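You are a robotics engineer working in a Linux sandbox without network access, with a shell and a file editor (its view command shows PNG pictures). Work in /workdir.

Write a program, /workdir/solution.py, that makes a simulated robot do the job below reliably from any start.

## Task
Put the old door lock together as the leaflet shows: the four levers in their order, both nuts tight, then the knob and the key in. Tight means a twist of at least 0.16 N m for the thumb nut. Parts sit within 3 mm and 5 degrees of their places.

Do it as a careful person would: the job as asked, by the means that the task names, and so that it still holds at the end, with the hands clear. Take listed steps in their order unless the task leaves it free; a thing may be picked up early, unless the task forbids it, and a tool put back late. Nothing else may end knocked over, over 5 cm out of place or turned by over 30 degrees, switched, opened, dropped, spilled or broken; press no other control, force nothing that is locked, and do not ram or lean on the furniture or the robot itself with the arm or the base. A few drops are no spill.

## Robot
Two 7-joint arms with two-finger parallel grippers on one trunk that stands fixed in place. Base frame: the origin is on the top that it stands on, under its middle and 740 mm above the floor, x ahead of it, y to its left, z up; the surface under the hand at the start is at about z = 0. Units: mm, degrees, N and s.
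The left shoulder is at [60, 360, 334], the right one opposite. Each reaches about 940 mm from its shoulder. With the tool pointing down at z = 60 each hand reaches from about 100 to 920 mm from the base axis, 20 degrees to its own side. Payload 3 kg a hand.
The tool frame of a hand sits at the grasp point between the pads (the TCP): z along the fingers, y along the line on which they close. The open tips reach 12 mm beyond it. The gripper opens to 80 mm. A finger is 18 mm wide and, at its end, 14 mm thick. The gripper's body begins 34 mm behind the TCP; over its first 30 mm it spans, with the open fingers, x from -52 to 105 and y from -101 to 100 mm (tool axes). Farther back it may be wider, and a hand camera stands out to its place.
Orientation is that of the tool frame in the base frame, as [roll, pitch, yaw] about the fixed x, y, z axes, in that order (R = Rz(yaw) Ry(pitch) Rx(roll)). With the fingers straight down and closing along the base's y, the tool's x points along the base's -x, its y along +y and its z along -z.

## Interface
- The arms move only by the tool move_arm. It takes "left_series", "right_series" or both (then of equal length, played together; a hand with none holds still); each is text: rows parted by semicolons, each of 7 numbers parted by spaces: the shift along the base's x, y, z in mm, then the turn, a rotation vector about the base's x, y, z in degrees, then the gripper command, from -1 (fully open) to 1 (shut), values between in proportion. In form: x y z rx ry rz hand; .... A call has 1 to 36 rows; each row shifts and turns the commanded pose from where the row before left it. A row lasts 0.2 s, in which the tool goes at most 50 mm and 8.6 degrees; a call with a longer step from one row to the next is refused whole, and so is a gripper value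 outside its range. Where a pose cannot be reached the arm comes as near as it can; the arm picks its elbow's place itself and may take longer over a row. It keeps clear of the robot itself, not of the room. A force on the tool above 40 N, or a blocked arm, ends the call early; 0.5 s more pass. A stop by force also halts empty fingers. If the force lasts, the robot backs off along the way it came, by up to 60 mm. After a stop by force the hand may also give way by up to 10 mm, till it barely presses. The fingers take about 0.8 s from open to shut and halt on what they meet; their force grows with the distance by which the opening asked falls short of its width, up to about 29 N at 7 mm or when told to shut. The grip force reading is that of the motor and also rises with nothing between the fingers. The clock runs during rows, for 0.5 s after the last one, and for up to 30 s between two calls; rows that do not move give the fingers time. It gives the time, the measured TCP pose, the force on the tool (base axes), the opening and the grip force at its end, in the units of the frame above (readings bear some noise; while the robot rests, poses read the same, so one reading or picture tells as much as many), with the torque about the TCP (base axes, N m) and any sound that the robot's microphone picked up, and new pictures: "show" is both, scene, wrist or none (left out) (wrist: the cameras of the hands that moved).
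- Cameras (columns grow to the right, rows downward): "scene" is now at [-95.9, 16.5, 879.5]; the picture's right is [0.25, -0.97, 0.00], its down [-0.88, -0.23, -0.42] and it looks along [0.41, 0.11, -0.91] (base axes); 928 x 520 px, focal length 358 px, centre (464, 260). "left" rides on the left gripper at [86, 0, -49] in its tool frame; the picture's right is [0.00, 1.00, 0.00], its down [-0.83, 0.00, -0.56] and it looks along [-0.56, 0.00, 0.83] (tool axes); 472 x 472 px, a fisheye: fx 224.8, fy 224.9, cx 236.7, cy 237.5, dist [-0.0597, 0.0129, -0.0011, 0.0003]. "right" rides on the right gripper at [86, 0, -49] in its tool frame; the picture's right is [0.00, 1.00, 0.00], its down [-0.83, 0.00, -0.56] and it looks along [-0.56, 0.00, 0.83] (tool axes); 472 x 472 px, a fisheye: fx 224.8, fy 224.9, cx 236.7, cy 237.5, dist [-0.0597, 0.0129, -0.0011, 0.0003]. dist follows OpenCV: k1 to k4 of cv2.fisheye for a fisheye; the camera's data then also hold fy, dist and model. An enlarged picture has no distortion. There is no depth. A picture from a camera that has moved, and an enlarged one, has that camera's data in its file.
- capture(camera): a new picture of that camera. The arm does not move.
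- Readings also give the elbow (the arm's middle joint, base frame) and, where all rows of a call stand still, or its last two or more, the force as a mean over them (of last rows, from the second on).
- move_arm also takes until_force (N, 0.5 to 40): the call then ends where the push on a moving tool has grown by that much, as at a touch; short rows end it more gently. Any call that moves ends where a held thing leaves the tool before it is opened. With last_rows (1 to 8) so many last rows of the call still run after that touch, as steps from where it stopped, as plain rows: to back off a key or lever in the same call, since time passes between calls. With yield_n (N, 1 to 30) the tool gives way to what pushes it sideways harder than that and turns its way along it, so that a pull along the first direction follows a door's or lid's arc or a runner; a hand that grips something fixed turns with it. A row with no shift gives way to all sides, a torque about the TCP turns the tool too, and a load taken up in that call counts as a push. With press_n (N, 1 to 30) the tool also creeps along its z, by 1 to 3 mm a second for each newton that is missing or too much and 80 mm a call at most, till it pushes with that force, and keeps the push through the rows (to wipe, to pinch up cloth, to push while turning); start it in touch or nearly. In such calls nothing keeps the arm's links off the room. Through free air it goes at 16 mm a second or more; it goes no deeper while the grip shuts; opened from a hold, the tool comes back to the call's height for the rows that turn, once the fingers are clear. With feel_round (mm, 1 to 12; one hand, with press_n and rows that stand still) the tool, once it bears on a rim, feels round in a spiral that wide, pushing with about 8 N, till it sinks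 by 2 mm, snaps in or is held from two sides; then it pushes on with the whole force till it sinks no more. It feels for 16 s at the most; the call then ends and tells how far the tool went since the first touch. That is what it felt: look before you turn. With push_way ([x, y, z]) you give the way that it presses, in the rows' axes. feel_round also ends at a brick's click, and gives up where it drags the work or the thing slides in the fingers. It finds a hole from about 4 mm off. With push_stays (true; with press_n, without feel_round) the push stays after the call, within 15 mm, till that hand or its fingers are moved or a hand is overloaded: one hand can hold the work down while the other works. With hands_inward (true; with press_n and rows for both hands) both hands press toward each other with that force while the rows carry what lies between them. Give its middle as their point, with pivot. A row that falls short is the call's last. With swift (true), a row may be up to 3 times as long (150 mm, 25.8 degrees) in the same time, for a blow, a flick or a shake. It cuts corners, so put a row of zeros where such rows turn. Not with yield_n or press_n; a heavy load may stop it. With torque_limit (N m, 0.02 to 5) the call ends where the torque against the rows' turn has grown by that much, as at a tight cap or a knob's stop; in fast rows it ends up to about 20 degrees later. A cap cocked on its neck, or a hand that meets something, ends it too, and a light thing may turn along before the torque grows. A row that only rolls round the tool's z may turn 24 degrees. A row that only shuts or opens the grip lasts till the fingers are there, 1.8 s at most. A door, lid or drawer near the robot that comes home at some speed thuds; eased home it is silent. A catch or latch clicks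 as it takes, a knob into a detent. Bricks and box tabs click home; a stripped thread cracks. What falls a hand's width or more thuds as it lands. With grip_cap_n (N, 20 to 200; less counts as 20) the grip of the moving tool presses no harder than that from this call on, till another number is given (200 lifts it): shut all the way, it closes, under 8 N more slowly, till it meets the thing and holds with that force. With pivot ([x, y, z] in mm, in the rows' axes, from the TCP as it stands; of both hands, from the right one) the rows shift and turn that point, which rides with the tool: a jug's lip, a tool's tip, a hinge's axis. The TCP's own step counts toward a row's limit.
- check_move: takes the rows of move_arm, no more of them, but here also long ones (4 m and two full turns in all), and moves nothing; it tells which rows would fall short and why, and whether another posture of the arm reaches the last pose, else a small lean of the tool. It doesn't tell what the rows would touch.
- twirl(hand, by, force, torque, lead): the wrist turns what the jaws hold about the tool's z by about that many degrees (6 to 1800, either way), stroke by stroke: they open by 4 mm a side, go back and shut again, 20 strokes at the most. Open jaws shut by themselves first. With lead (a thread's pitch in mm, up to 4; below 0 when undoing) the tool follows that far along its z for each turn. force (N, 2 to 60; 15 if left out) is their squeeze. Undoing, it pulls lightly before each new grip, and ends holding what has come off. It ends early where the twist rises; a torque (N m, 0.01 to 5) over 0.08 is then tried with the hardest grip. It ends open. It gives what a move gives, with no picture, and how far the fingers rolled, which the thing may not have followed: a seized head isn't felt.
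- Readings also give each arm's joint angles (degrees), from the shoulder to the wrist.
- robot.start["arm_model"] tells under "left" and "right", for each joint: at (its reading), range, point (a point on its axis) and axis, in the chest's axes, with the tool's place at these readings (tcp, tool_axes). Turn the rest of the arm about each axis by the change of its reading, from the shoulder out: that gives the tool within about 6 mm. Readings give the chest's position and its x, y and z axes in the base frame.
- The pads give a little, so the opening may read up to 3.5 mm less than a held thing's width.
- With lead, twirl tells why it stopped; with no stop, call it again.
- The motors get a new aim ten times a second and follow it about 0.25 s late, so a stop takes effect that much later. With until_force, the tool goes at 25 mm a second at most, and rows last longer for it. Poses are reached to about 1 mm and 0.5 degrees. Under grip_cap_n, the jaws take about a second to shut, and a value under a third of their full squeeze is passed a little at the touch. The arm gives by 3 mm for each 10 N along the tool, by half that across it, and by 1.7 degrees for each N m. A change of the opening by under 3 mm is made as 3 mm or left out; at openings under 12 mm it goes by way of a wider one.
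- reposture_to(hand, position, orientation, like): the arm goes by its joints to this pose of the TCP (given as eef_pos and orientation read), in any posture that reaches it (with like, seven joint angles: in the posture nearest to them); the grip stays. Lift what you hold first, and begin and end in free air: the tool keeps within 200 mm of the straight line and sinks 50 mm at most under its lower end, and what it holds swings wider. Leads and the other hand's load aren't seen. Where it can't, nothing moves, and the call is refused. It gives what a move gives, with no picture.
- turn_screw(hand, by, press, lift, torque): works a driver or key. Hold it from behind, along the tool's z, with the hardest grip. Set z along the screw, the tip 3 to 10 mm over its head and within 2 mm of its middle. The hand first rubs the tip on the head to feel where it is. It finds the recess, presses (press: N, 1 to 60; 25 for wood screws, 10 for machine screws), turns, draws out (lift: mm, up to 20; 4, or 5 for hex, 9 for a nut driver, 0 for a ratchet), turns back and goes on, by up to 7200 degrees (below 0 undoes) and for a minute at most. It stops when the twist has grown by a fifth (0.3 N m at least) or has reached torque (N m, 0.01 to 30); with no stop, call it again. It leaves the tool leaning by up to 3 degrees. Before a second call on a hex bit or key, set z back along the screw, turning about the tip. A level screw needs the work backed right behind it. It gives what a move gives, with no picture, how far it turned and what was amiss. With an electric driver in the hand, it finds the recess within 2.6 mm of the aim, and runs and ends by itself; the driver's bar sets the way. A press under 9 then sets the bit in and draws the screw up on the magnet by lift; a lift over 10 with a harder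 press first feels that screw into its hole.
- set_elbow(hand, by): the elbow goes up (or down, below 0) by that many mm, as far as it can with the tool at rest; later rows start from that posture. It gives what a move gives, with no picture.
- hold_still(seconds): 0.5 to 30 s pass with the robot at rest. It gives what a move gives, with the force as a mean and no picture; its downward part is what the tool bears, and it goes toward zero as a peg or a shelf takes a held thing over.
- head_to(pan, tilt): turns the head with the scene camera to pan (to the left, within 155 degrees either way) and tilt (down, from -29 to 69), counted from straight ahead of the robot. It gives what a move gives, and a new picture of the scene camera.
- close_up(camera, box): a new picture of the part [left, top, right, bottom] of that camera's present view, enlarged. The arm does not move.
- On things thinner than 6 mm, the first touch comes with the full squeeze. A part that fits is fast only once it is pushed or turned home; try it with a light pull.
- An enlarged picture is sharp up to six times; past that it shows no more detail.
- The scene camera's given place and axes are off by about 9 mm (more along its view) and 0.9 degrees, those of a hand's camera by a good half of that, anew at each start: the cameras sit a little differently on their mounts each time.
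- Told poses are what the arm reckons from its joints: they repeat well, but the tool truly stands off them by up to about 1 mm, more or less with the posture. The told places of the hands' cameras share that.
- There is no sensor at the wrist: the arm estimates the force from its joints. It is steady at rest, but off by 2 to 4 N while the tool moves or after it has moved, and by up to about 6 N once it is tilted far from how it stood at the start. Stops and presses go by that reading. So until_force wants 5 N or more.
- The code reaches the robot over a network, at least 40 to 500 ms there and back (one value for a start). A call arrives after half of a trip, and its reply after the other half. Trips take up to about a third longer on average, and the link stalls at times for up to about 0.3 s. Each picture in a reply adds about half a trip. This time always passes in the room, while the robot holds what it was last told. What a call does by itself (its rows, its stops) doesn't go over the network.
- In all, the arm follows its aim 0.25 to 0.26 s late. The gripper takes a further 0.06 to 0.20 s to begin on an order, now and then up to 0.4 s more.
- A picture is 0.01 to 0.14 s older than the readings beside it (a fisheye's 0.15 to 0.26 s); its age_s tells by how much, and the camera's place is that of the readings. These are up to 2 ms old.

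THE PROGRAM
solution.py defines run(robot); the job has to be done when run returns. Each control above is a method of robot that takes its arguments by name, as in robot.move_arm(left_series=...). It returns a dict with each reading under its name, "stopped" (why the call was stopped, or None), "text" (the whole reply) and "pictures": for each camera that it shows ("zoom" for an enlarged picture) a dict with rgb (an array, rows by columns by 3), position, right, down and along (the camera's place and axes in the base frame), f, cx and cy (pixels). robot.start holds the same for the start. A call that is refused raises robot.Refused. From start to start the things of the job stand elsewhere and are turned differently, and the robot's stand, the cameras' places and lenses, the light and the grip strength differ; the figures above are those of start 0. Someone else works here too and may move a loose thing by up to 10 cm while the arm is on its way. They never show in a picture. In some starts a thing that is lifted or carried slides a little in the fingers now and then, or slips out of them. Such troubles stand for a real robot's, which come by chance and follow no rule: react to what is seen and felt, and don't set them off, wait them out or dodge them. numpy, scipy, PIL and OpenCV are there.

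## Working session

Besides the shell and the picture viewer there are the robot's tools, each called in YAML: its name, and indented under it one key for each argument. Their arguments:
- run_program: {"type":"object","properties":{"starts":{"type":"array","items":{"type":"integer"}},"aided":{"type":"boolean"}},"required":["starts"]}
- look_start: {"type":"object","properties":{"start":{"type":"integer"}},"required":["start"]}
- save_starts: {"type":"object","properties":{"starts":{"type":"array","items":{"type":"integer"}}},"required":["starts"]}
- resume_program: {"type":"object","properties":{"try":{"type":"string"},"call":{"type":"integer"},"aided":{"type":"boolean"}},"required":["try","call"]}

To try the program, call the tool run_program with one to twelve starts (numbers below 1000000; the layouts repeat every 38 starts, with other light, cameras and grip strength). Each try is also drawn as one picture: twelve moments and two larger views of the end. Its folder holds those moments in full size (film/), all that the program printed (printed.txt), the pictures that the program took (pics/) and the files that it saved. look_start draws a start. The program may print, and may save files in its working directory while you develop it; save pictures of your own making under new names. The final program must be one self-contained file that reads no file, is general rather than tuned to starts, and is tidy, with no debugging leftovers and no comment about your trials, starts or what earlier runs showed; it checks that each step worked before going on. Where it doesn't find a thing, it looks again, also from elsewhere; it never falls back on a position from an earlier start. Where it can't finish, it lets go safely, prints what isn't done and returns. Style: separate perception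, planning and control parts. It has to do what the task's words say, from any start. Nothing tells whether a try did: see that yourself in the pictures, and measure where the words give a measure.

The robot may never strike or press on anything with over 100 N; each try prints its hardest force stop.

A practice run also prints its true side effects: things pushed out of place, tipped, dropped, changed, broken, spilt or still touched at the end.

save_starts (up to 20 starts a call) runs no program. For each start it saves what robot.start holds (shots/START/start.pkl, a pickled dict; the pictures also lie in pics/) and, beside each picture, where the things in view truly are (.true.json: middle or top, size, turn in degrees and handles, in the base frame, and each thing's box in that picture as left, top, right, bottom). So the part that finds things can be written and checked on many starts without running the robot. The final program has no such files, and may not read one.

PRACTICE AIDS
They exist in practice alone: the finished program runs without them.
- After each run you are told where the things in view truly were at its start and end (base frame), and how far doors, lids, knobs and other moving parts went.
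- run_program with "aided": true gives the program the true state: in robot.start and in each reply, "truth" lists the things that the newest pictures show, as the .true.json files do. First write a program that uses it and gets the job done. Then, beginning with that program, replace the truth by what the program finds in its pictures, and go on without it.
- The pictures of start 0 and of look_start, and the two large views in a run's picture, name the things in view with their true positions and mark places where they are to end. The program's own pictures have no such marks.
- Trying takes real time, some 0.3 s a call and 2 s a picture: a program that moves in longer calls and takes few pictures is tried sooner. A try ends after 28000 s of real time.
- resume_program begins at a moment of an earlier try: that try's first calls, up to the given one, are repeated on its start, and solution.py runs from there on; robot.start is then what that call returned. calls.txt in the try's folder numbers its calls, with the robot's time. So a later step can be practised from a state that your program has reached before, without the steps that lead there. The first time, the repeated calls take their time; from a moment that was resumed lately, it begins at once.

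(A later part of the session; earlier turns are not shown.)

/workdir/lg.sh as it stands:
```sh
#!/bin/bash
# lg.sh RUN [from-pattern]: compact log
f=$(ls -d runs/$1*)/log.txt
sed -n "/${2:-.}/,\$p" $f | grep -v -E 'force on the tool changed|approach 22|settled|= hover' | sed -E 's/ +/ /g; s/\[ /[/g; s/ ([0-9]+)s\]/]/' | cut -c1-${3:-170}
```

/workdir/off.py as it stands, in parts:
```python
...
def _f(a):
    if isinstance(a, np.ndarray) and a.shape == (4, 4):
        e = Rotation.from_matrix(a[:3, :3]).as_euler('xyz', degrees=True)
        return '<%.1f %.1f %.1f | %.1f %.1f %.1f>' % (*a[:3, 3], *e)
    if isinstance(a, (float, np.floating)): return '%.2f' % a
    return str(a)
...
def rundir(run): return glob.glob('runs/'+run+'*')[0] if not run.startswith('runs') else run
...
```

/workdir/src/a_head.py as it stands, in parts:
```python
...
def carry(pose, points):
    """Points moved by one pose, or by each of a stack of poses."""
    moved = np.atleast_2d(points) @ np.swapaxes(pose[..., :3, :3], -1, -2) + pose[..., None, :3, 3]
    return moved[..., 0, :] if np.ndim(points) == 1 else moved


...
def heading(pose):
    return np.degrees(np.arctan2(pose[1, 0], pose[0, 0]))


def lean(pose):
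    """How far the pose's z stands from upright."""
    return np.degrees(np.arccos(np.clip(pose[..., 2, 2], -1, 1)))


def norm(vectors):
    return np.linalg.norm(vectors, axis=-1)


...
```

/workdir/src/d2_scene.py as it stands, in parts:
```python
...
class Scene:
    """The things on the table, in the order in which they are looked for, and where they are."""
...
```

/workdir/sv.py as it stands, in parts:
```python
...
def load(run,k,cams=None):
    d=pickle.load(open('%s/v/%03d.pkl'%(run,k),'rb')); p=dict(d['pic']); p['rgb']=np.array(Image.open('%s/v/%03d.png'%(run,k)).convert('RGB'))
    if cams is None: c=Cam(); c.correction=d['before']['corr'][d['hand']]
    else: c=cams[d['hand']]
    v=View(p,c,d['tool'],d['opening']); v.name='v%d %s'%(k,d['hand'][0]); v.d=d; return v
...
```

```bash
cd /workdir; for s in 0 1 2 22 29 36; do echo "--- $s"; grep -E 'table \(|TROUBLE|SLIP|REFUSED|Traceback|in the way' runs/037_start$s/log.txt | cut -c1-170; done; ls runs/037_start0
```

```text
--- 0
[29 v20 29s] table (np.int64(-60), np.int64(770), np.int64(-550), np.int64(750))
[494 v171 1772s] TROUBLE there is no place for the knob
[576 v190 2062s] TROUBLE the knob does not go in
[748 v246 2699s] TROUBLE the key is no longer where it was
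[778 v254 2750s] SLIP the key slipped out of the fingers stopped in row 4 (right hand): the held thing left the tool; the commanded pose is now the measured one
[778 v254 2750s] TROUBLE the key slipped out of the fingers
[825 v266 2827s] SLIP the key slipped out of the fingers stopped in row 14 (right hand): the held thing left the tool; the commanded pose is now the measured one
[825 v266 2827s] TROUBLE the key slipped out of the fingers
[850 v273 2860s] TROUBLE there is no way to grip the key
[854 v275 2867s] TROUBLE there is no way to grip the key
[858 v277 2873s] TROUBLE there is no way to grip the key
[862 v279 2879s] TROUBLE there is no way to grip the key
--- 1
[29 v20 35s] table (np.int64(-50), np.int64(780), np.int64(-460), np.int64(850))
--- 2
[30 v20 30s] table (np.int64(-60), np.int64(770), np.int64(-600), np.int64(700))
[204 v74 579s] REFUSED reposture_to was refused: it found no way there; nothing moved {'hand': 'right', 'position': [305.4857584720272, 298.6797292230068, 182.65000823356
[207 v75 584s] TROUBLE the steel lever is no longer where it was
[209 v75 590s] REFUSED reposture_to was refused: it found no way there; nothing moved {'hand': 'right', 'position': [304.4964494942699, 299.4869888110235, 171.28179568123
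[219 v77 613s] REFUSED reposture_to was refused: it found no way there; nothing moved {'hand': 'right', 'position': [305.1303438713769, 299.27239646077817, 142.6500040753
[233 v79 627s] TROUBLE the fingers did not close on the steel lever as they should
[235 v79 633s] REFUSED reposture_to was refused: it found no way there; nothing moved {'hand': 'right', 'position': [302.90850095807093, 305.355479527438, 184.25841258977
[245 v81 656s] REFUSED reposture_to was refused: it found no way there; nothing moved {'hand': 'right', 'position': [305.03309441733273, 294.196985073383, 144.96368888996
[246 v81 660s] REFUSED reposture_to was refused: it found no way there; nothing moved {'hand': 'right', 'position': [305.033191635394, 294.19724522329193, 94.963686558829
[273 v90 721s] in the way latch
[279 v91 740s] TROUBLE the latch is no longer where it was
[284 v93 749s] in the way latch
[526 v170 1477s] TROUBLE the fingers do not get to the second nut
[534 v173 1492s] TROUBLE the second nut is no longer where it was
[542 v176 1506s] TROUBLE the second nut is no longer where it was
[550 v179 1519s] TROUBLE the second nut is no longer where it was
[558 v182 1535s] TROUBLE the second nut is no longer where it was
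[566 v185 1549s] TROUBLE the second nut is no longer where it was
[574 v188 1562s] TROUBLE the second nut is no longer where it was
[582 v191 1576s] TROUBLE the second nut is no longer where it was
[590 v194 1589s] TROUBLE the second nut is no longer where it was
[598 v197 1602s] TROUBLE the second nut is no longer where it was
--- 22
[28 v20 33s] table (np.int64(-80), np.int64(780), np.int64(-750), np.int64(570))
[124 v56 474s] REFUSED reposture_to was refused: it found no way there; nothing moved {'hand': 'left', 'position': [176.62005881836336, 64.5449695850889, 81.4999999999999
[504 v187 2019s] TROUBLE there is no place for the knob
[539 v202 2075s] TROUBLE there is no place for the knob
[735 v255 3178s] TROUBLE the key does not go in
--- 29
[29 v20 33s] table (np.int64(-70), np.int64(780), np.int64(-700), np.int64(590))
[160 v65 532s] REFUSED reposture_to was refused: it found no way there; nothing moved {'hand': 'right', 'position': [283.23510076175194, 333.15769042951086, 89.25], 'orie
[187 v74 580s] in the way latch
[242 v85 688s] TROUBLE the fingers do not get to the steel lever
[318 v105 843s] REFUSED reposture_to was refused: it found no way there; nothing moved {'hand': 'right', 'position': [274.24445152190293, 283.3719525812803, 92.65], 'orie
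[434 v143 1035s] TROUBLE there is no way to bring the cover anywhere
[544 v171 2123s] TROUBLE a nut does not get tight
[640 v192 2796s] TROUBLE the knob does not go in
--- 36
[29 v20 29s] table (np.int64(-70), np.int64(780), np.int64(-650), np.int64(640))
[209 v81 619s] TROUBLE there is no way to grip the steel lever
[229 v86 647s] SLIP the steel lever slipped out of the fingers stopped (right hand): the held thing left the tool; the commanded pose is now the measured one
[229 v86 647s] TROUBLE the steel lever slipped out of the fingers
[311 v110 779s] REFUSED reposture_to was refused: it found no way there; nothing moved {'hand': 'right', 'position': [304.8910329262006, 352.20344468574535, 94.6252868671
[403 v137 989s] SLIP the latch slipped out of the fingers stopped in row 4 (right hand): the held thing left the tool; the commanded pose is now the measured one
[403 v137 989s] TROUBLE the latch slipped out of the fingers
[476 v161 1110s] REFUSED reposture_to was refused: it found no way there; nothing moved {'hand': 'left', 'position': [352.45724637000893, 0.47463384749991633, 118.9827538
calls.txt
film
film.png
log.txt
pics
printed.txt
replies.txt
solution.py
start.pkl
state_065_calibrated.pkl
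state_126_dead_bolt.pkl
state_126_explored.pkl
state_154_hover_dead_bolt.pkl
state_159_brass_lever.pkl
state_183_hover_brass_lever.pkl
state_189_steel_lever.pkl
state_218_hover_steel_lever.pkl
state_223_copper_lever.pkl
state_248_hover_copper_lever.pkl
state_253_black_lever.pkl
state_276_hover_black_lever.pkl
state_281_follower.pkl
state_308_hover_follower.pkl
state_313_latch.pkl
state_358_hover_latch.pkl
state_364_cover.pkl
state_399_hover_cover.pkl
state_405_first_nut.pkl
state_432_hover_first_nut.pkl
state_439_second_nut.pkl
state_462_hover_second_nut.pkl
state_469_knob.pkl
state_533_hover_knob.pkl
state_544_hover_knob.pkl
state_555_hover_knob.pkl
state_562_hover_knob.pkl
state_573_hover_knob.pkl
state_616_hover_knob.pkl
state_627_hover_knob.pkl
state_635_hover_knob.pkl
state_646_hover_knob.pkl
state_652_key.pkl
state_679_hover_key.pkl
state_693_hover_key.pkl
state_702_hover_key.pkl
state_716_hover_key.pkl
state_863_end.pkl
v
```

```bash
cd /workdir; ./lg.sh 037_start0 "===== key" 190 | head -90
```

```text
[652 v209] ===== key
[652 v209] sits? key [30.38 -294.67 -10.74 0.03 0.06 0.23]
[652 v209] plan key seat right <0.0 0.0 70.5 | 180.0 0.0 0.0> 0.78 0.96 [30.94 7.01 -0.05 159.36 -0.4 14.04 -59.22] [58.98 26.37 0.03 122.48 0.04 31.56 -31.3 ]
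[656 v210] track key 0.74 [-0. -0.49 1.12 1.41 0.04 0.39]
[658 v211] track key 0.71 [0.6 -0.01 0.49 1.14 -0.08 0.22]
[660 v211] approach 0 False [0.25 -0.38 -0.54 0.34 0.18 -0.11]
[661 v211] gap 4.80 4.70
[662 v211] then seat <0.0 -0.0 70.5 | 180.0 0.0 0.0> <353.2 128.3 16.4 | -0.2 -0.3 -89.7>
[666 v213] track cover 0.86 [0.67 -1.08 -0.04 0.21 -0.03 -0.17]
[669 v215] track cover 0.46 [1.15 1.73 0.02 -0.07 -0.16 -0.07]
[669 v215] track cover 0.28 [-0.02 -0.53 -1.07 -0.06 -0.08 -0.26]
[669 v215] track key 0.68 [0.06 -1.8 -1.94 -3.71 -0.48 -1.04]
[669 v215] track key 0.50 [-0.02 -3.04 2.76 -0.48 -0.6 1.61]
[669 v215] track key 0.66 [-0.06 -2.08 -1.9 -2.4 -0.81 1.35]
[672 v217] track cover 0.88 [-0.17 0.01 -0.09 0.14 -0.07 -0.08]
[675 v219] track cover 0.60 [-0.57 1.62 -0.09 -0.14 -0.27 -0.32]
[675 v219] track cover 0.60 [-0.39 0.77 0.04 0.11 -0.04 -0.33]
[675 v219] track key 0.56 [-0.01 -0.45 0.12 -2.01 -0.32 0.15]
[675 v219] track key 0.56 [-0.01 -0.45 0.12 -2.01 -0.32 0.15]
[675 v219] track key 0.56 [-0.01 -0.45 0.12 -2.01 -0.32 0.15]
[675 v219] aim [0.82 -2.27 -30.6 2.16 0.18 -0. ] grip <1.2 0.4 72.4 | 179.3 5.7 0.9>
[680 v219] press [0.08 0.67 20.3 -0.06 -0.15 0. ] [0.1, -1.3, 1.4]
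[681 v219] stopped move_arm stopped in row 3 (right hand): it sank and bears again, or is held from two sides; the commanded pose is now the measured one
[681 v219] felt [2.78 -1.93 1.5 0.04 0.05 0.02] [0.5, -1.1, 0.2]
[684 v221] track cover 0.68 [-0.13 -0.38 -0.32 0.33 -0.27 -0.14]
[684 v221] track cover 0.66 [-0.07 0.29 -0.46 0.19 -0.1 -0.11]
[687 v223] track cover 0.58 [0.59 1.26 0.76 -0.2 0.07 -0.09]
[687 v223] track cover 0.58 [0.59 1.26 0.76 -0.2 0.07 -0.09]
[687 v223] track key 0.49 [-0.17 0.27 -0.55 0.45 -0.19 0.82]
[687 v223] track key 0.48 [-1.16 1.45 1.26 -13.66 1.04 -0.73]
[687 v223] track key 0.74 [-1.29 -0.44 -0.42 -2.16 1.76 1.74]
[687 v223] aim [-2.61 0.56 -29.45 2.45 -1.98 -1.99] grip <2.2 0.6 72.8 | -178.9 7.9 -0.6>
[694 v223] press [0.31 0.04 19.25 0.15 -0.1 -0.07] [0.1, -0.5, 0.8]
[695 v223] stopped move_arm stopped in row 3 (right hand): it sank and bears again, or is held from two sides; the commanded pose is now the measured one
[695 v223] felt [-2.79 -0.66 12.25 -0.05 -0.09 -0.07] [1.2, -1.6, 1.9]
[698 v225] track cover 0.74 [0.1 0.44 0.19 -0.2 0.19 0.07]
[701 v227] track cover 0.65 [0.87 0.18 0.27 -0.18 0.28 0.1 ]
[701 v227] track cover 0.65 [0.91 0.24 0.34 -0.16 0.27 0.12]
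[701 v227] track key 0.50 [-0.21 -0.75 0.11 1. -0.16 0.55]
[701 v227] track key 0.50 [-0.21 -0.75 0.11 1. -0.16 0.55]
[701 v227] track key 0.41 [1.41 0.96 -7.58 1.8 -2.86 1.22]
[701 v227] aim [3.1 2.83 -29.96 -1.26 0.44 -0.31] grip <0.8 0.9 72.7 | -179.1 6.9 -1.2>
[703 v227] press [-0.5 0.37 19.06 0.06 -0.32 -0.08] [-0.1, -0.3, 0.8]
[704 v227] stopped move_arm stopped in row 3 (right hand): it sank and bears again, or is held from two sides; the commanded pose is now the measured one
[704 v227] felt [-3.5 -0.63 11.96 -0.34 -0.41 -0.09] [1.6, -1.8, 1.8]
[707 v229] track cover 0.83 [-0.15 -0.15 0.27 -0.11 0.09 0.06]
[710 v231] track cover 0.61 [0.4 0.27 0.54 -0.1 -0.11 -0.07]
[710 v231] track cover 0.61 [0.4 0.27 0.54 -0.1 -0.11 -0.07]
[710 v231] track key 0.59 [0.23 -0.08 -1.34 0.45 -0.72 0.02]
[710 v231] track key 0.57 [-0.03 -0.38 -0.19 -0.27 -0.19 -0.22]
[710 v231] track key 0.57 [-0.03 -0.38 -0.19 -0.27 -0.19 -0.22]
[710 v231] aim [3.63 1.04 -29.31 -0.22 1.32 0.15] grip <0.4 1.1 74.0 | -179.8 6.4 -1.3>
[717 v231] press [0.47 -0.14 17.41 -0.05 -0.12 -0.11] [-0.6, -1.5, 1.7]
[718 v231] stopped move_arm stopped in row 3 (right hand): it sank and bears again, or is held from two sides; the commanded pose is now the measured one
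[718 v231] felt [0.67 -3.24 -3.89 0.06 0.08 0.21] [1.0, 1.7, -2.1]
[725 v234] track cover 0.74 [0.21 0.06 -0.14 0.17 -0.24 -0.22]
[725 v234] track key 0.42 [1.36 2.36 -0.29 -0.28 0.73 2.58]
[725 v234] track key 0.44 [0.7 2.71 -0.39 -1.86 2.11 0.44]
[725 v234] sits? key [0.7 2.71 -0.39 -1.86 2.11 0.44]
[729 v237] track cover 0.69 [-0.13 1.19 0.35 0.11 -0.26 -0.25]
[729 v237] track cover 0.63 [-0.55 0.5 -0.24 -0.03 -0. -0.06]
[729 v237] track key 0.31 [-1.98 1.95 -1.06 -1.09 1.38 -3.4 ]
[729 v237] track key 0.32 [-2.08 2.55 0.22 -5.53 3.54 -0.57]
[733 v239] refine key 0.77 <353.7 127.8 15.9 | 1.3 -6.2 -91.3> [0.77 0.24 0. 0. ]
[733 v239] sits? key [-1.03 3.49 -1.33 -6.56 -0.81 -0.8 ]
[737 v242] track cover 0.72 [0.26 -1.17 -0.28 -0.11 0.18 0.17]
[737 v242] track key 0.40 [1.3 2.37 -0.46 -0.19 0.7 3.4 ]
[737 v242] track key 0.45 [0.74 2.66 0. -1.62 2.95 0.54]
[737 v242] sits? key [0.74 2.66 0. -1.62 2.95 0.54]
[741 v245] track cover 0.68 [-0.18 1.05 0.35 -0.08 -0.14 0.02]
[741 v245] track cover 0.66 [-0.6 0.21 -0.2 -0.16 0.09 0.14]
[741 v245] track key 0.31 [-2.14 1.81 -0.97 -1.19 1.47 -3.76]
[741 v245] track key 0.34 [-1.99 2.48 0.39 -5.77 3.93 -0.86]
[741 v245] plan key seat left <0.0 0.0 66.5 | 180.0 0.0 180.0> 0.31 0.56 [37.17 5.32 1.1 159.35 9.5 16.84 -60.61] [38.28 5.04 -0.13 160.51 -1.11 14.28 -51.03]
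[748 v246] track key 0.65 [-3.92 4.49 0.71 -0.08 -0.83 -2.13]
[748 v246] TROUBLE the key is no longer where it was
[752 v248] refine key 0.42 <349.5 130.5 14.5 | -3.3 -3.7 -93.9> [0.42 0. 0. ]
[757 v250] candidate key 0.11 <380.5 -72.6 3.9 | 0.1 0.2 99.3>
[757 v250] candidate key 0.00 <384.0 -166.4 3.9 | 0.4 0.0 -89.3>
[757 v250] candidate key 0.38 <357.3 138.8 21.7 | -0.5 -0.4 108.2>
[761 v252] refine key 0.51 <353.1 136.8 17.5 | 0.1 -1.2 91.8> [0.51 0.39 0.33 0. 0. ]
[761 v252] sits? key [-0.78 7.68 0.52 0.3 2. -177.91]
[761 v252] plan key seat right <0.0 0.0 66.5 | 180.0 0.0 180.0> 0.37 2.23 [58.7 27.12 0.58 122.19 0.89 29.77 -33.36] [50.58 26.91 8.01 122.87 -7.55 30.39 -205.49]
[767 v253] track key 0.74 [-0.13 -1.33 0.24 -0.32 -0.99 -2.98]
[769 v254] track key 0.75 [0.37 -2.37 0.9 0.68 -0.34 0.82]
[776 v254] approach 0 False [-0.1 0.19 -0.5 0.08 -0.07 0.22]
[777 v254] gap 4.80 4.70
[778 v254] SLIP the key slipped out of the fingers stopped in row 4 (right hand): the held thing left the tool; the commanded pose is now the measured one
[778 v254] TROUBLE the key slipped out of the fingers
[783 v256] candidate key 0.00 <384.0 -166.4 3.9 | 0.4 0.0 -89.3>
```

```bash
cd /workdir; cat sv.py; cat off.py; python3 sv.py 037_start0 212-219,221,223,231,233 4 0.5
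```

```text
# sv.py run first last cols scale [after]: overlays of the scene as known just after each view
from dv import *
exec(compile(source(),'sol','exec'))
S=Scene([(60,360,334),(60,-360,334)])
class Cam:
    def __init__(s): s.correction=np.eye(4)
def load(run,k,cams=None):
    d=pickle.load(open('%s/v/%03d.pkl'%(run,k),'rb')); p=dict(d['pic']); p['rgb']=np.array(Image.open('%s/v/%03d.png'%(run,k)).convert('RGB'))
    if cams is None: c=Cam(); c.correction=d['before']['corr'][d['hand']]
    else: c=cams[d['hand']]
    v=View(p,c,d['tool'],d['opening']); v.name='v%d %s'%(k,d['hand'][0]); v.d=d; return v
def after(run,k):
    v=pickle.load(open('%s/v/%03d.pkl'%(run,k),'rb')); c=v['before']['calls']
    f='%s/v/%03d.after'%(run,k)
    if os.path.exists(f): return pickle.load(open(f,'rb'))
    return pickle.load(open(sorted(glob.glob(run+'/state_*'))[-1],'rb'))
def setscene(st):
    for n,p in st['poses'].items(): S[n].pose=p
    S.lock=[S[n] for n in st['lock']]
if __name__=='__main__':
    run=glob.glob('runs/'+sys.argv[1]+'*')[0] if not sys.argv[1].startswith('runs') else sys.argv[1]
    ks=[k for r in sys.argv[2].split(',') for k in range(int(r.split('-')[0]),int(r.split('-')[-1])+1)]
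    ims=[]; sc=float(sys.argv[4])
    for k in ks:
        v=load(run,k); st=after(run,k); setscene(st); v.camera.correction=st['corr'][v.d['hand']]
        ims.append(overlay(v,[] if len(sys.argv)>5 else [(t.shape,t.pose) for t in S.others(S['robot'],S['jig'])],sc))
    mont(ims,'/tmp/a.png',int(sys.argv[3]),1)
# offline job from a saved state: from off import *; job=offline('016',119)
from dv import *
exec(compile(source(),'sol','exec'))
def _f(a):
    if isinstance(a, np.ndarray) and a.shape == (4, 4):
        e = Rotation.from_matrix(a[:3, :3]).as_euler('xyz', degrees=True)
        return '<%.1f %.1f %.1f | %.1f %.1f %.1f>' % (*a[:3, 3], *e)
    if isinstance(a, (float, np.floating)): return '%.2f' % a
    return str(a)
def log(*a): print(*map(_f,a))
def mark(*a): pass
def watch(*a): pass
def rundir(run): return glob.glob('runs/'+run+'*')[0] if not run.startswith('runs') else run
def apply(job,st):
    b,s=job.body,job.scene
    b.state={**b.state,**st['state']}
    for n,p in st['poses'].items():
        if n in s.things: s[n].pose=p; s[n].inspected=st['inspected'][n]
    for h,c in st['corr'].items(): b.cameras[h].correction=c
    s.lock=[s[n] for n in st['lock']]; s.table=st['table']
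    b.loads={h:(s[n],g) for h,(n,g) in st['loads'].items()}; b.commands=st['commands']; b.gaps=st['gaps']
    job.to_do=[t for t in STEPS if t.name in st['to_do']]
def offline(run,call=None,view=None):
    run=rundir(run)
    class R: start=pickle.load(open(run+'/start.pkl','rb'))
    job=Job(R); job.dir=run
    if call is not None: apply(job,pickle.load(open(sorted(glob.glob(run+'/state_%03d_*'%call))[0],'rb')))
    if view is not None: apply(job,pickle.load(open('%s/v/%03d.pkl'%(run,view),'rb'))['before'])
    return job
def view(job,k):
    d=pickle.load(open('%s/v/%03d.pkl'%(job.dir,k),'rb')); p=dict(d['pic']); p['rgb']=np.array(Image.open('%s/v/%03d.png'%(job.dir,k)).convert('RGB'))
    v=View(p,job.body.cameras[d['hand']],d['tool'],d['opening']); v.name='v%d %s'%(k,d['hand'][0]); v.d=d; return v
```

View /tmp/a.png

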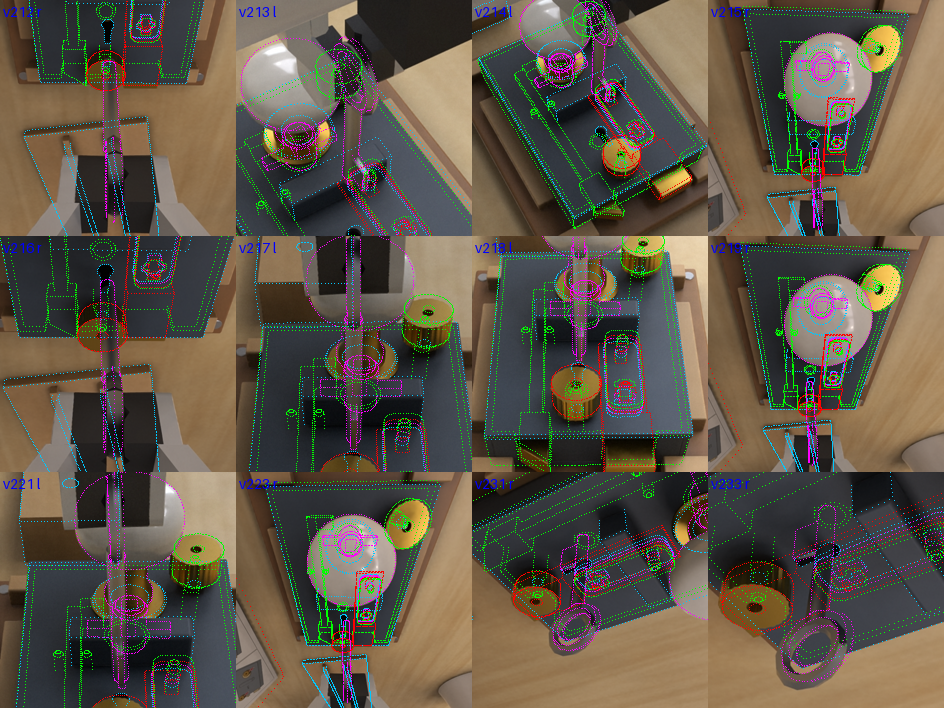

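```bash
cd /workdir; cat > tr.py <<'EOF'
# tr.py RUN name from to: truth vs belief of a thing for each view
from off import *
run=rundir(sys.argv[1]); name=sys.argv[2]
S=Scene([(60,360,334),(60,-360,334)])
key={'first nut':'nut','second nut':'nut','follower':'follower','knob':'door knob','key':'door key','latch':'latch','cover':'cover','dead bolt':'dead bolt','case':'case'}.get(name,name.split()[0]+' lock lever')
for k in range(int(sys.argv[3]),int(sys.argv[4])+1):
    d=pickle.load(open('%s/v/%03d.pkl'%(run,k),'rb'))
    f='%s/v/%03d.after'%(run,k); st=pickle.load(open(f,'rb')) if os.path.exists(f) else d['before']
    p=st['poses'][name]; ts=[t for t in d['truth'] or [] if key in t['name']]
    mid=carry(p,S[name].shape.middle) if p is not None else np.zeros(3)
    t=min(ts,key=lambda t:norm(np.array(t['centre'])-mid)) if ts else None
    print(k,d['hand'][0],d['before']['calls'],'tool',_f(d['tool']),'bel',mid.round(1),'%.1f l%.1f'%(heading(p),lean(p)) if p is not None else '', 'true',(t['centre'],t['yaw'],t['tilt']) if t else None)
EOF
python3 - <<'EOF'
import pickle
d=pickle.load(open('/workdir/runs/037_start0/v/212.pkl','rb')); print(d['truth'][:2])
EOF
python3 tr.py 037_start0 key 208 234
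```

```text
[{'name': 'dead bolt', 'centre': [329.0, 139.0, 24.0], 'size': [100.0, 26.0, 16.0], 'yaw': -90.0, 'tilt': 0, 'foot_top_z': [16.0, 33.0]}, {'name': 'brass lock lever', 'centre': [329.0, 120.0, 20.0], 'size': [58.0, 20.0, 2.0], 'yaw': -90.0, 'tilt': 0, 'foot_top_z': [19.0, 22.0]}]Traceback (most recent call last):
  File "/workdir/tr.py", line 12, in <module>
    print(k,d['hand'][0],d['before']['calls'],'tool',_f(d['tool']),'bel',mid.round(1),'%.1f l%.1f'%(heading(p),lean(p)) if p is not None else '', 'true',(t['centre'],t['yaw'],t['tilt']) if t else None)
                                                     ^^
NameError: name '_f' is not defined. Did you mean: 'f'?
```

```bash
cd /workdir; sed -i 's/^from off import \*$/from off import *\nfrom off import _f/' tr.py; python3 tr.py 037_start0 key 208 234 2>&1 | cut -c1-200; echo; ./lg.sh 037_start22 "===== key" 190 | grep -v 'track cover' | head -50
```

```text
208 r 652 tool <355.2 57.8 118.6 | 178.5 14.3 33.9> bel [ 383.7 -166.1   43.3] -89.5 l0.4 true ([385.0, -166.0, 43.0], -89.0, 0)
209 r 656 tool <384.3 -165.3 140.7 | 179.5 -0.2 -89.6> bel [ 383.7 -166.6   44.4] -89.1 l1.2 true ([385.0, -166.0, 43.0], -89.0, 0)
210 r 658 tool <384.4 -167.5 100.4 | -179.9 0.8 -89.3> bel [ 384.3 -166.6   44.9] -88.9 l2.3 true ([385.0, -166.0, 43.0], -89.0, 0)
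211 r 665 tool <354.4 127.8 151.9 | 179.8 -0.4 -89.7> bel [354.3 127.6 119.1] -89.7 l0.4 true ([355.0, 129.0, 118.0], -90.0, 3)
212 r 666 tool <354.4 127.8 151.9 | 179.8 -0.4 -89.7> bel [354.3 127.6 119.1] -89.7 l0.4 true ([355.0, 129.0, 118.0], -90.0, 3)
213 l 668 tool <439.8 275.3 216.6 | 179.8 -58.1 -119.9> bel [354.2 125.6 117.1] -90.8 l4.2 true ([355.0, 128.0, 118.0], -90.0, 3)
214 l 669 tool <439.8 275.3 216.6 | 179.8 -58.1 -119.9> bel [354.2 125.6 117.1] -90.8 l4.2 true ([355.0, 128.0, 118.0], -90.0, 3)
215 r 671 tool <353.8 128.3 119.4 | 179.3 3.6 -89.2> bel [353.4 128.7  84.6] -90.2 l0.3 true ([354.0, 132.0, 86.0], -90.0, 1)
216 r 672 tool <353.8 128.3 119.4 | 179.3 3.6 -89.2> bel [353.4 128.7  84.6] -90.2 l0.3 true ([354.0, 131.0, 86.0], -90.0, 1)
217 l 674 tool <354.7 349.6 124.2 | -179.6 -58.1 -90.3> bel [353.2 128.4  84.7] -90.0 l2.1 true ([354.0, 132.0, 86.0], -89.0, 1)
218 l 675 tool <354.7 349.6 124.2 | -179.6 -58.1 -90.3> bel [353.2 128.4  84.7] -90.0 l2.1 true ([354.0, 132.0, 86.0], -90.0, 1)
219 r 683 tool <356.8 123.7 118.5 | 179.1 5.8 -89.0> bel [356.3 125.   83.8] -89.9 l0.2 true ([356.0, 127.0, 85.0], -88.0, 2)
220 r 684 tool <356.8 123.7 118.5 | 179.1 5.8 -89.0> bel [356.3 125.   83.8] -89.9 l0.2 true ([356.0, 127.0, 85.0], -88.0, 2)
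221 l 686 tool <357.5 345.4 123.1 | -179.7 -58.0 -90.4> bel [355.1 124.8  83.4] -88.1 l2.8 true ([356.0, 127.0, 85.0], -88.0, 2)
222 l 687 tool <357.5 345.4 123.1 | -179.7 -58.0 -90.4> bel [355.1 124.8  83.4] -88.1 l2.8 true ([356.0, 127.0, 85.0], -88.0, 2)
223 r 697 tool <351.5 124.0 119.1 | -178.7 8.3 -90.8> bel [351.1 126.4  84. ] -90.2 l0.5 true ([353.0, 128.0, 86.0], -92.0, 4)
224 r 698 tool <351.5 124.0 119.1 | -178.7 8.3 -90.8> bel [351.1 126.4  84. ] -90.2 l0.5 true ([353.0, 128.0, 86.0], -92.0, 4)
225 l 700 tool <444.7 286.3 209.9 | 179.8 -34.1 -119.8> bel [351.1 125.4  84. ] -89.7 l1.5 true ([353.0, 128.0, 86.0], -92.0, 4)
226 l 701 tool <444.7 286.3 209.9 | 179.8 -34.1 -119.8> bel [351.1 125.4  84. ] -89.7 l1.5 true ([353.0, 128.0, 87.0], -92.0, 4)
227 r 706 tool <351.2 125.7 119.9 | -178.6 6.7 -91.3> bel [350.6 126.4  84.9] -90.2 l0.5 true ([353.0, 129.0, 87.0], -92.0, 3)
228 r 707 tool <351.2 125.7 119.9 | -178.6 6.7 -91.3> bel [350.6 126.4  84.9] -90.2 l0.5 true ([353.0, 129.0, 87.0], -92.0, 3)
229 l 709 tool <443.6 285.7 211.0 | 179.9 -34.2 -119.7> bel [351.  126.4  83.6] -90.1 l1.2 true ([353.0, 129.0, 87.0], -92.0, 3)
230 l 710 tool <443.6 285.7 211.0 | 179.9 -34.2 -119.7> bel [351.  126.4  83.6] -90.1 l1.2 true ([353.0, 129.0, 87.0], -92.0, 3)
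231 r 723 tool <414.7 87.2 178.5 | -179.7 14.9 -30.0> bel [354.7 130.   53.8] -89.7 l2.6 true ([354.0, 133.0, 54.0], -91.0, 8)
232 r 724 tool <414.7 87.2 178.5 | -179.7 14.9 -30.0> bel [354.7 130.   53.8] -89.7 l2.6 true ([354.0, 133.0, 54.0], -91.0, 8)
233 r 725 tool <414.7 87.2 178.5 | -179.7 14.9 -30.0> bel [354.7 130.   53.8] -89.7 l2.6 true ([354.0, 133.0, 54.0], -91.0, 8)
234 r 727 tool <419.9 162.5 177.7 | 180.0 15.0 30.2> bel [354.7 130.   53.8] -89.7 l2.6 true ([354.0, 133.0, 54.0], -91.0, 8)

[620 v223] ===== key
[620 v223] sits? key [91.8 -364.03 -10.98 2.69 0.16 17.79]
[620 v223] plan key seat right <0.0 0.0 70.5 | 180.0 0.0 0.0> 0.82 0.86 [-13.22 8.71 1.91 155.91 9.31 16.68 -127.97] [44.13 8.03 0.1 154.52 0.45 16.99 -46.1 ]
[623 v224] track key 0.71 [0.05 -2.52 1.02 -0.88 -0.2 -0.06]
[625 v225] track key 0.74 [-0.22 -0.15 0.26 -0.66 -0.3 0.25]
[628 v225] approach 0 False [-0.06 0.15 -0.6 -0.08 -0.04 -0.1 ]
[629 v225] gap 4.70 4.70
[630 v225] then seat <0.0 0.0 70.5 | 180.0 0.0 0.0> <353.7 -73.8 17.1 | 0.2 0.4 -90.1>
[637 v229] track key 0.53 [-0.08 0.04 0.32 -0.4 -0.33 0.28]
[637 v229] track key 0.53 [-0.08 0.04 0.32 -0.4 -0.33 0.28]
[637 v229] track key 0.53 [-0.08 0.04 0.32 -0.4 -0.33 0.28]
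[643 v233] track key 0.58 [0.01 0.68 0.08 -0.78 0.46 -0.16]
[643 v233] track key 0.58 [0.01 0.68 0.08 -0.78 0.46 -0.16]
[643 v233] track key 0.58 [0.01 0.68 0.08 -0.78 0.46 -0.16]
[643 v233] aim [0.43 -1.15 -30.6 0.87 -0.44 0.31] grip <1.4 0.0 70.1 | -179.9 1.2 -0.1>
[650 v233] press [0.37 0.75 1.7 0.12 -0.27 -0.23] [4.3, 5.1, 4.1]
[651 v233] felt [3.77 -3.55 0.3 0.22 -0.07 -0.02] [-0.8, 7.1, 7.1]
[658 v236] track key 0.83 [1.13 -1.78 -0.03 4.06 1.29 0.7 ]
[658 v236] sits? key [1.13 -1.78 -0.03 4.06 1.29 0.7 ]
[662 v239] track key 0.43 [2.09 -1.63 0.3 0.93 0.57 5.8 ]
[662 v239] track key 0.80 [1.14 -2.39 -0.12 4.52 1.34 0.52]
[662 v239] sits? key [1.14 -2.39 -0.12 4.52 1.34 0.52]
[666 v241] refine key 0.59 <354.7 -74.6 18.9 | 0.8 -4.2 90.7> [0.59 0.58 0.35 0. 0. ]
[666 v241] sits? key [0.45 -5.17 2.29 -1.14 7.24 -178.74]
[666 v241] plan key seat left <0.0 0.0 70.5 | 180.0 0.0 0.0> 0.81 2.76 [57.47 22.23 -1.13 128.29 -2.05 33.45 -31.05] [38.31 21.87 16.2 131.97 -13.64 27.93 -204.8 ]
[671 v242] track key 0.82 [-0.2 2.89 0.09 -0.03 0.03 0.01]
[673 v243] track key 0.88 [-0.49 0.07 -0.36 -0.59 0.15 -0.1 ]
[678 v243] approach 0 False [0.56 0.28 -0.83 0.45 -0.22 0.15]
[679 v243] gap 4.70 4.70
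[680 v243] then seat <-0.0 0.0 70.5 | 180.0 0.0 0.0> <354.9 -71.8 16.5 | 0.1 0.5 -90.3>
[688 v247] aim [0.09 -0.95 -30.37 0.13 0.2 0.3 ] grip <-0.0 0.0 70.5 | 180.0 0.0 0.0>
[695 v247] press [0.41 -0.45 16.67 -0.13 -0.2 -0.3 ] [-3.0, 0.1, -2.1]
[696 v247] felt [-2.09 -2.35 15.57 -0.63 -0.3 0.2 ] [-1.2, -2.9, 4.0]
[699 v249] aim [3.55 1. -27.36 0.69 0.48 0.37] grip <-0.0 0.0 70.5 | 180.0 0.0 0.0>
[706 v249] press [0.05 -0.9 15.66 0.01 0.12 0.13] [-1.8, -1.5, -0.3]
[707 v249] felt [-0.35 -3.2 15.16 0.41 0.01 -1.17] [-1.6, 3.4, 6.6]
[710 v251] aim [1.63 3.98 -26.08 -0.38 -0.02 0.27] grip <-0.0 0.0 70.5 | 180.0 0.0 0.0>
[715 v251] press [0.47 -0.58 14.68 0.08 0.22 -0.27] [-2.2, -0.2, -1.4]
[716 v251] felt [-0.63 -2.68 13.98 0.18 -0.08 -0.47] [-0.8, 2.1, 4.3]
[719 v253] aim [2. 3.1 -27.01 -0.17 0.05 -0.07] grip <-0.0 0.0 70.5 | 180.0 0.0 0.0>
[726 v253] press [0.1 -0.5 14.21 -0.13 0.15 -0.02] [-1.7, -1.6, 0.6]
[727 v253] felt [0.2 -2.8 13.31 0.07 0.15 -1.02] [-2.1, 3.4, 5.7]
[730 v255] aim [0.73 3.53 -27.24 -0.16 -0.06 0.06] grip <-0.0 0.0 70.5 | 180.0 0.0 0.0>
[733 v255] press [-0.03 -0.83 13.44 0.16 0.06 -0.06] [-2.6, -0.9, -1.2]
[734 v255] felt [-2.63 -2.13 12.44 -0.44 -0.23 -1.26] [0.7, -2.7, 4.2]
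[735 v255] TROUBLE the key does not go in
[738 v255] set down False <352.4 -75.0 34.9 | -0.5 0.0 -90.5>
[745 v257] refine key 0.34 <352.9 -111.2 25.8 | 0.6 -1.9 16.2> [0.34 0.31 0.29 0.29 0.22 0. ]
[750 v259] candidate key 0.00 <442.7 -442.3 5.7 | -0.0 -0.2 -74.4>
[750 v259] candidate key 0.00 <416.2 -350.2 5.5 | -0.1 0.1 105.7>
```

```bash
cd /workdir; ./lg.sh 037_start0 "===== knob" 210 | sed -n '1,/===== key/p' | grep -v 'track cover' | head -70; python3 tr.py 037_start0 knob 160 190 2>&1 | cut -c1-170
```

```text
[469 v160] ===== knob
[469 v160] sits? knob [-125.47 -413.34 -20.13 -0.22 2.79 -30.95]
[469 v160] plan knob seat right <2.0 -2.0 54.8 | -180.0 -45.0 135.0> 4.00 7.10 [5.4 10.15 1.36 163.49 -7.72 54.4 -0.17] [51.73 42.93 2.03 94.57 3.4 87.88 7.51]
[473 v161] track knob 0.96 [1.42 0.74 1.67 1.75 -1.77 0.46]
[475 v162] track knob 0.91 [-0.18 -0.46 0.69 -0.65 0.58 -0.11]
[477 v162] approach 0 False [-0.17 -0.97 -0.33 0.09 -0.08 -0.26]
[478 v162] gap 47.90 49
[480 v163] track knob 0.74 [1.71 -1.1 -0.71 -1.68 -2.78 -2.3 ]
[480 v163] spindle [[-40. -30. -20. -10. -0. 10. 20. 30. 40.]
 [0. 0. 0. 0. 0. 0. 0. 0. 0.]]
[480 v163] then seat <2.4 0.4 55.5 | 176.5 -47.2 179.8> <349.8 56.4 19.7 | -0.8 1.6 90.4>
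[484 v165] track knob 0.53 [-0.87 -1.63 1.09 -5.27 0.56 0.04]
[484 v165] track knob 0.77 [-4.09 -0.58 0.21 -1.9 8.68 7.43]
[484 v165] spindle [[-40. -30. -20. -10. -0. 10. 20. 30. 40.]
 [0. 0. 0. 0. 0. 0. 0. 0. 0.]]
[484 v165] then seat <1.8 0.8 55.6 | -171.8 -44.2 -156.3> <349.8 56.4 19.7 | -1.6 -0.8 0.4>
[487 v167] track knob 0.82 [1.61 -0.48 -0.78 1.34 -4.09 -0.4 ]
[487 v167] spindle [[-40. -30. -20. -10. 0. 10. 20. 30. 40.]
 [0. 0. 0. 0. 0. 0. 0. 0. 0.]]
[487 v167] then seat <0.3 2.7 56.3 | -172.6 -48.5 -115.2> <349.8 56.4 19.7 | -1.6 -0.8 0.4>
[490 v169] track knob 0.78 [-0.2 1.13 -0.07 2.87 -0.16 0.69]
[490 v169] spindle [[-40. -30. -20. -10. -0. 10. 20. 30. 40.]
 [0. 0. 0. 0. 0. 0. 0. 0. 0.]]
[490 v169] then seat <-1.3 2.5 56.3 | -170.9 -51.2 -77.1> <349.8 56.4 19.7 | 1.6 0.8 -179.6>
[494 v171] track knob 0.56 [-1.58 1.83 1.8 11.78 5.59 -2.29]
[494 v171] track knob 0.72 [-0.39 -9.77 1.1 -25.27 -1. -2.76]
[494 v171] spindle [[-40. -30. -20. -10. 0. 10. 20. 30. 40.]
 [0. 0. 0. 0. 0. 0. 0. 0. 0.]]
[494 v171] TROUBLE there is no place for the knob
[499 v172] place 0 238
[500 v173] track knob 0.42 [-2.77 -1.04 1.1 4.94 0.35 5.51]
[500 v173] track knob 0.48 [-5. 0.58 -2.06 -0.45 2. 9.17]
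[500 v173] track knob 0.71 [-1.38 -1.18 -0.63 -2.2 0.3 -2.84]
[500 v173] spindle [[-40. -30. -20. -10. -0. 10. 20. 30. 40.]
 [0. 0. 0. 0. 0. 0. 0. 0. 0.]]
[502 v173] set down True <450.0 -271.2 20.8 | -13.5 66.0 -105.2>
[508 v175] refine knob 0.66 <433.1 -270.2 3.8 | -11.5 68.3 -78.7> [0.66 0.65 0.42 0.39 0.37 0.24]
[508 v175] flat? 0.55 0.71 <433.7 -270.5 3.4 | -0.0 66.8 -67.7>
[508 v175] sits? knob [96.53 -355.18 -36.93 68.78 17.94 16.91]
[508 v175] plan knob seat right <-1.0 -0.0 55.9 | -180.0 15.0 -180.0> 4.18 5.32 [-23.73 32.61 13.26 131.8 40.41 59.97 25.13] [46.76 23.6 6.31 127.66 11.81 39.68 -136.89]
[511 v176] track knob 0.87 [0.06 -0.74 1.46 0.5 1.08 -0.15]
[513 v177] track knob 0.78 [-0.09 0.11 0.46 -0.13 -0.14 0.03]
[519 v177] approach 0 False [-0.61 0.07 -0.42 -0.06 -0.05 -0.21]
[520 v177] gap 48.10 49
[522 v178] track knob 0.47 [-0.39 -0.14 -0.25 0.06 -0.14 0.18]
[522 v178] track knob 0.55 [-1.12 0.29 -2.27 1.03 2.82 -2.31]
[522 v178] track knob 0.62 [-0.84 -0.11 -0.62 -0.37 3.53 -3.6 ]
[522 v178] spindle [[-41.76 -28.91 -11.15 -11.13 -11.12 23.47 24.03 26.02 36.83]
 [0.29 0.33 0.74 0.74 0.74 0.37 0.37 0.36 0.3 ]]
[522 v178] then seat <-3.0 0.9 55.2 | -177.7 16.2 -163.8> <349.1 56.3 20.3 | 2.0 0.8 -179.9>
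[527 v180] track knob 0.28 [-0.08 -0.03 -0.3 0.38 -1.09 -0.16]
[527 v180] track knob 0.58 [0.13 -1.85 -1.32 -0.54 1.12 -1.16]
[527 v180] track knob 0.13 [5.15 0.51 -1.95 9.61 -34.58 1.93]
[527 v180] spindle [[-40.36 -32.56 -18.36 1.24 1.32 1.35 15.02 35.73 35.92]
 [0.38 0.34 0.38 0.67 0.66 0.67 0.39 0.42 0.42]]
[530 v182] track knob 0.75 [0.82 0.24 0.38 -0.22 0.28 0.26]
[530 v182] spindle [[-46.55 -31.39 -16.66 -0.4 -0.31 -0.2 31.36 33.04 35.91]
 [0.34 0.26 0.29 0.55 0.55 0.55 0.33 0.34 0.34]]
[530 v182] aim [0.97 -0.22 -23.44 0.1 -0.07 -1.79] grip <-1.5 -0.4 55.5 | -177.3 14.6 -163.8>
[534 v182] press [0.13 0.42 16.84 -0.1 0.07 -0.01] [-1.6, 0.5, 0.5]
[535 v182] stopped move_arm stopped in row 3 (right hand): it sank and bears again, or is held from two sides; the commanded pose is now the measured one
[535 v182] felt [1.33 1.32 2.54 0.25 0.26 -0.01] [-1.7, -1.3, 1.7]
[538 v184] track knob 0.69 [-0.41 -0.14 -0.61 -0.46 1.7 -0.52]
[538 v184] track knob 0.69 [-0.63 -0.25 -1.24 -0.06 0.49 -0.54]
[538 v184] track knob 0.69 [-0.58 -0.25 -1.39 0.01 0.02 0.41]
[538 v184] spindle [[-47.84 -33.48 -16.07 0.59 0.7 0.99 32.28 35.59 36.76]
 [0.34 0.28 0.28 0.52 0.52 0.52 0.34 0.36 0.37]]
[538 v184] aim [-0.11 -0.59 -23.45 0.08 -0.66 -0.14] grip <-2.2 -0.6 55.9 | -177.3 14.1 -164.0>
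[545 v184] press [0.51 0.69 2.35 0.18 0.01 0.12] [-1.2, 0.4, 1.5]
[546 v184] stopped move_arm stopped in row 3 (right hand): it sank and bears again, or is held from two sides; the commanded pose is now the measured one
160 r 473 tool <274.4 -342.6 97.6 | -179.3 -48.1 -165.9> bel [ 225.3 -355.3   32.2] 60.0 l0.0 true ([226.0, -354.0, 33.0], -177.0, 0)
161 r 475 tool <243.7 -350.1 70.9 | 179.9 -44.8 -164.8> bel [ 225.1 -355.8   32.2] 59.9 l0.0 true ([226.0, -354.0, 33.0], -177.0, 0)
162 r 480 tool <227.3 -355.9 120.4 | 179.9 -44.9 -165.3> bel [ 226.3 -357.7   97.1] 17.4 l3.3 true ([226.0, -355.0, 98.0], -177.0, 2)
163 r 483 tool <348.6 60.7 140.4 | 177.8 -48.7 -90.8> bel [345.3  57.1 117.4] 58.2 l8.4 true ([346.0, 58.0, 117.0], -104.0, 7)
164 r 484 tool <348.6 60.7 140.4 | 177.8 -48.7 -90.8> bel [345.3  57.1 117.4] 58.2 l8.4 true ([346.0, 58.0, 116.0], -104.0, 7)
165 r 486 tool <350.9 58.9 140.6 | -169.1 -44.1 -157.5> bel [351.   56.8 116.4] -39.9 l5.0 true ([351.0, 57.0, 117.0], -162.0, 3)
166 r 487 tool <350.9 58.9 140.6 | -169.1 -44.1 -157.5> bel [351.   56.8 116.4] -39.9 l5.0 true ([351.0, 57.0, 117.0], -161.0, 3)
167 r 489 tool <349.2 60.7 140.9 | -170.3 -49.7 -116.6> bel [349.   58.4 116.8] -39.0 l1.5 true ([349.0, 57.0, 117.0], -121.0, 5)
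168 r 490 tool <349.2 60.7 140.9 | -170.3 -49.7 -116.6> bel [349.   58.4 116.8] -39.0 l1.5 true ([349.0, 57.0, 117.0], -121.0, 5)
169 r 493 tool <350.3 55.2 140.6 | -171.3 -49.4 103.5> bel [348.9  47.2 117.6] 140.9 l27.0 true ([350.0, 58.0, 115.0], 99.0, 6)
170 r 494 tool <350.3 55.2 140.6 | -171.3 -49.4 103.5> bel [348.9  47.2 117.6] 140.9 l27.0 true ([350.0, 58.0, 115.0], 99.0, 6)
171 r 499 tool <450.7 -320.9 98.6 | 153.9 -8.8 -94.0> bel [ 448.1 -301.4   85.1] -155.8 l64.5 true ([440.0, -305.0, 81.0], -124.0, 51)
172 r 500 tool <450.7 -320.9 98.6 | 153.9 -8.8 -94.0> bel [ 448.1 -301.4   85.1] -155.8 l64.5 true ([440.0, -305.0, 81.0], -124.0, 51)
173 r 506 tool <442.2 -297.3 167.7 | -180.0 -17.0 -60.0> bel [ 449.8 -300.7   33.5] -105.2 l66.7 true ([446.0, -297.0, 16.0], -118.0, 70)
174 r 508 tool <419.0 -313.2 164.3 | 179.8 0.1 -150.0> bel [ 445.2 -297.7   15.5] -78.7 l68.7 true ([446.0, -297.0, 16.0], -118.0, 70)
175 r 511 tool <475.9 -364.9 63.3 | -172.9 -53.6 106.3> bel [ 445.2 -298.5   17. ] -81.3 l69.6 true ([446.0, -297.0, 16.0], -118.0, 70)
176 r 513 tool <462.8 -335.1 39.2 | -171.6 -54.0 104.9> bel [ 445.1 -298.4   17.4] -81.0 l69.4 true ([446.0, -297.0, 16.0], -118.0, 70)
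177 r 522 tool <453.6 -317.9 91.3 | -171.5 -54.0 105.4> bel [ 444.2 -299.2   81.2] -115.7 l70.4 true ([445.0, -297.0, 81.0], -115.0, 70)
178 r 526 tool <352.4 56.5 141.3 | 180.0 16.0 15.4> bel [350.   54.7 117.4] -179.9 l2.7 true ([351.0, 55.0, 116.0], 180.0, 2)
179 r 527 tool <352.4 56.5 141.3 | 180.0 16.0 15.4> bel [350.   54.7 117.4] -179.9 l2.7 true ([351.0, 55.0, 116.0], 180.0, 2)
180 r 529 tool <350.0 59.8 99.6 | -179.5 14.5 15.5> bel [348.7  58.6  76.3] 179.9 l2.1 true ([349.0, 59.0, 74.0], 180.0, 2)
181 r 530 tool <350.0 59.8 99.6 | -179.5 14.5 15.5> bel [348.7  58.6  76.3] 179.9 l2.1 true ([349.0, 59.0, 75.0], 180.0, 2)
182 r 537 tool <351.6 60.1 99.8 | -179.2 14.6 13.8> bel [349.4  58.8  76.2] 178.3 l1.9 true ([350.0, 59.0, 75.0], 178.0, 2)
183 r 538 tool <351.6 60.1 99.8 | -179.2 14.6 13.8> bel [349.4  58.8  76.2] 178.3 l1.9 true ([350.0, 59.0, 75.0], 178.0, 2)
184 r 548 tool <350.6 65.0 100.1 | 179.8 14.2 13.0> bel [349.2  63.   76.7] 177.6 l3.8 true ([349.0, 64.0, 75.0], 178.0, 3)
185 r 549 tool <350.6 65.0 100.1 | 179.8 14.2 13.0> bel [349.2  63.   76.7] 177.6 l3.8 true ([349.0, 64.0, 75.0], 177.0, 3)
186 r 559 tool <349.8 61.8 99.6 | -179.5 12.0 13.7> bel [349.   60.3  76.3] 178.3 l2.8 true ([349.0, 61.0, 74.0], 178.0, 2)
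187 r 560 tool <349.8 61.8 99.6 | -179.5 12.0 13.7> bel [349.   60.3  76.3] 178.3 l2.8 true ([349.0, 61.0, 74.0], 178.0, 2)
188 r 566 tool <348.1 64.0 99.3 | -179.8 11.5 12.6> bel [346.8  62.4  76.1] 177.2 l3.4 true ([347.0, 63.0, 74.0], 177.0, 3)
189 r 567 tool <348.1 64.0 99.3 | -179.8 11.5 12.6> bel [346.8  62.4  76.1] 177.2 l3.4 true ([347.0, 63.0, 74.0], 177.0, 3)
190 r 582 tool <451.3 -299.1 126.0 | -176.5 11.1 15.9> bel [ 450.1 -299.6  102.6] -179.5 l3.3 true ([451.0, -299.0, 101.0], -180.0, 3)
```

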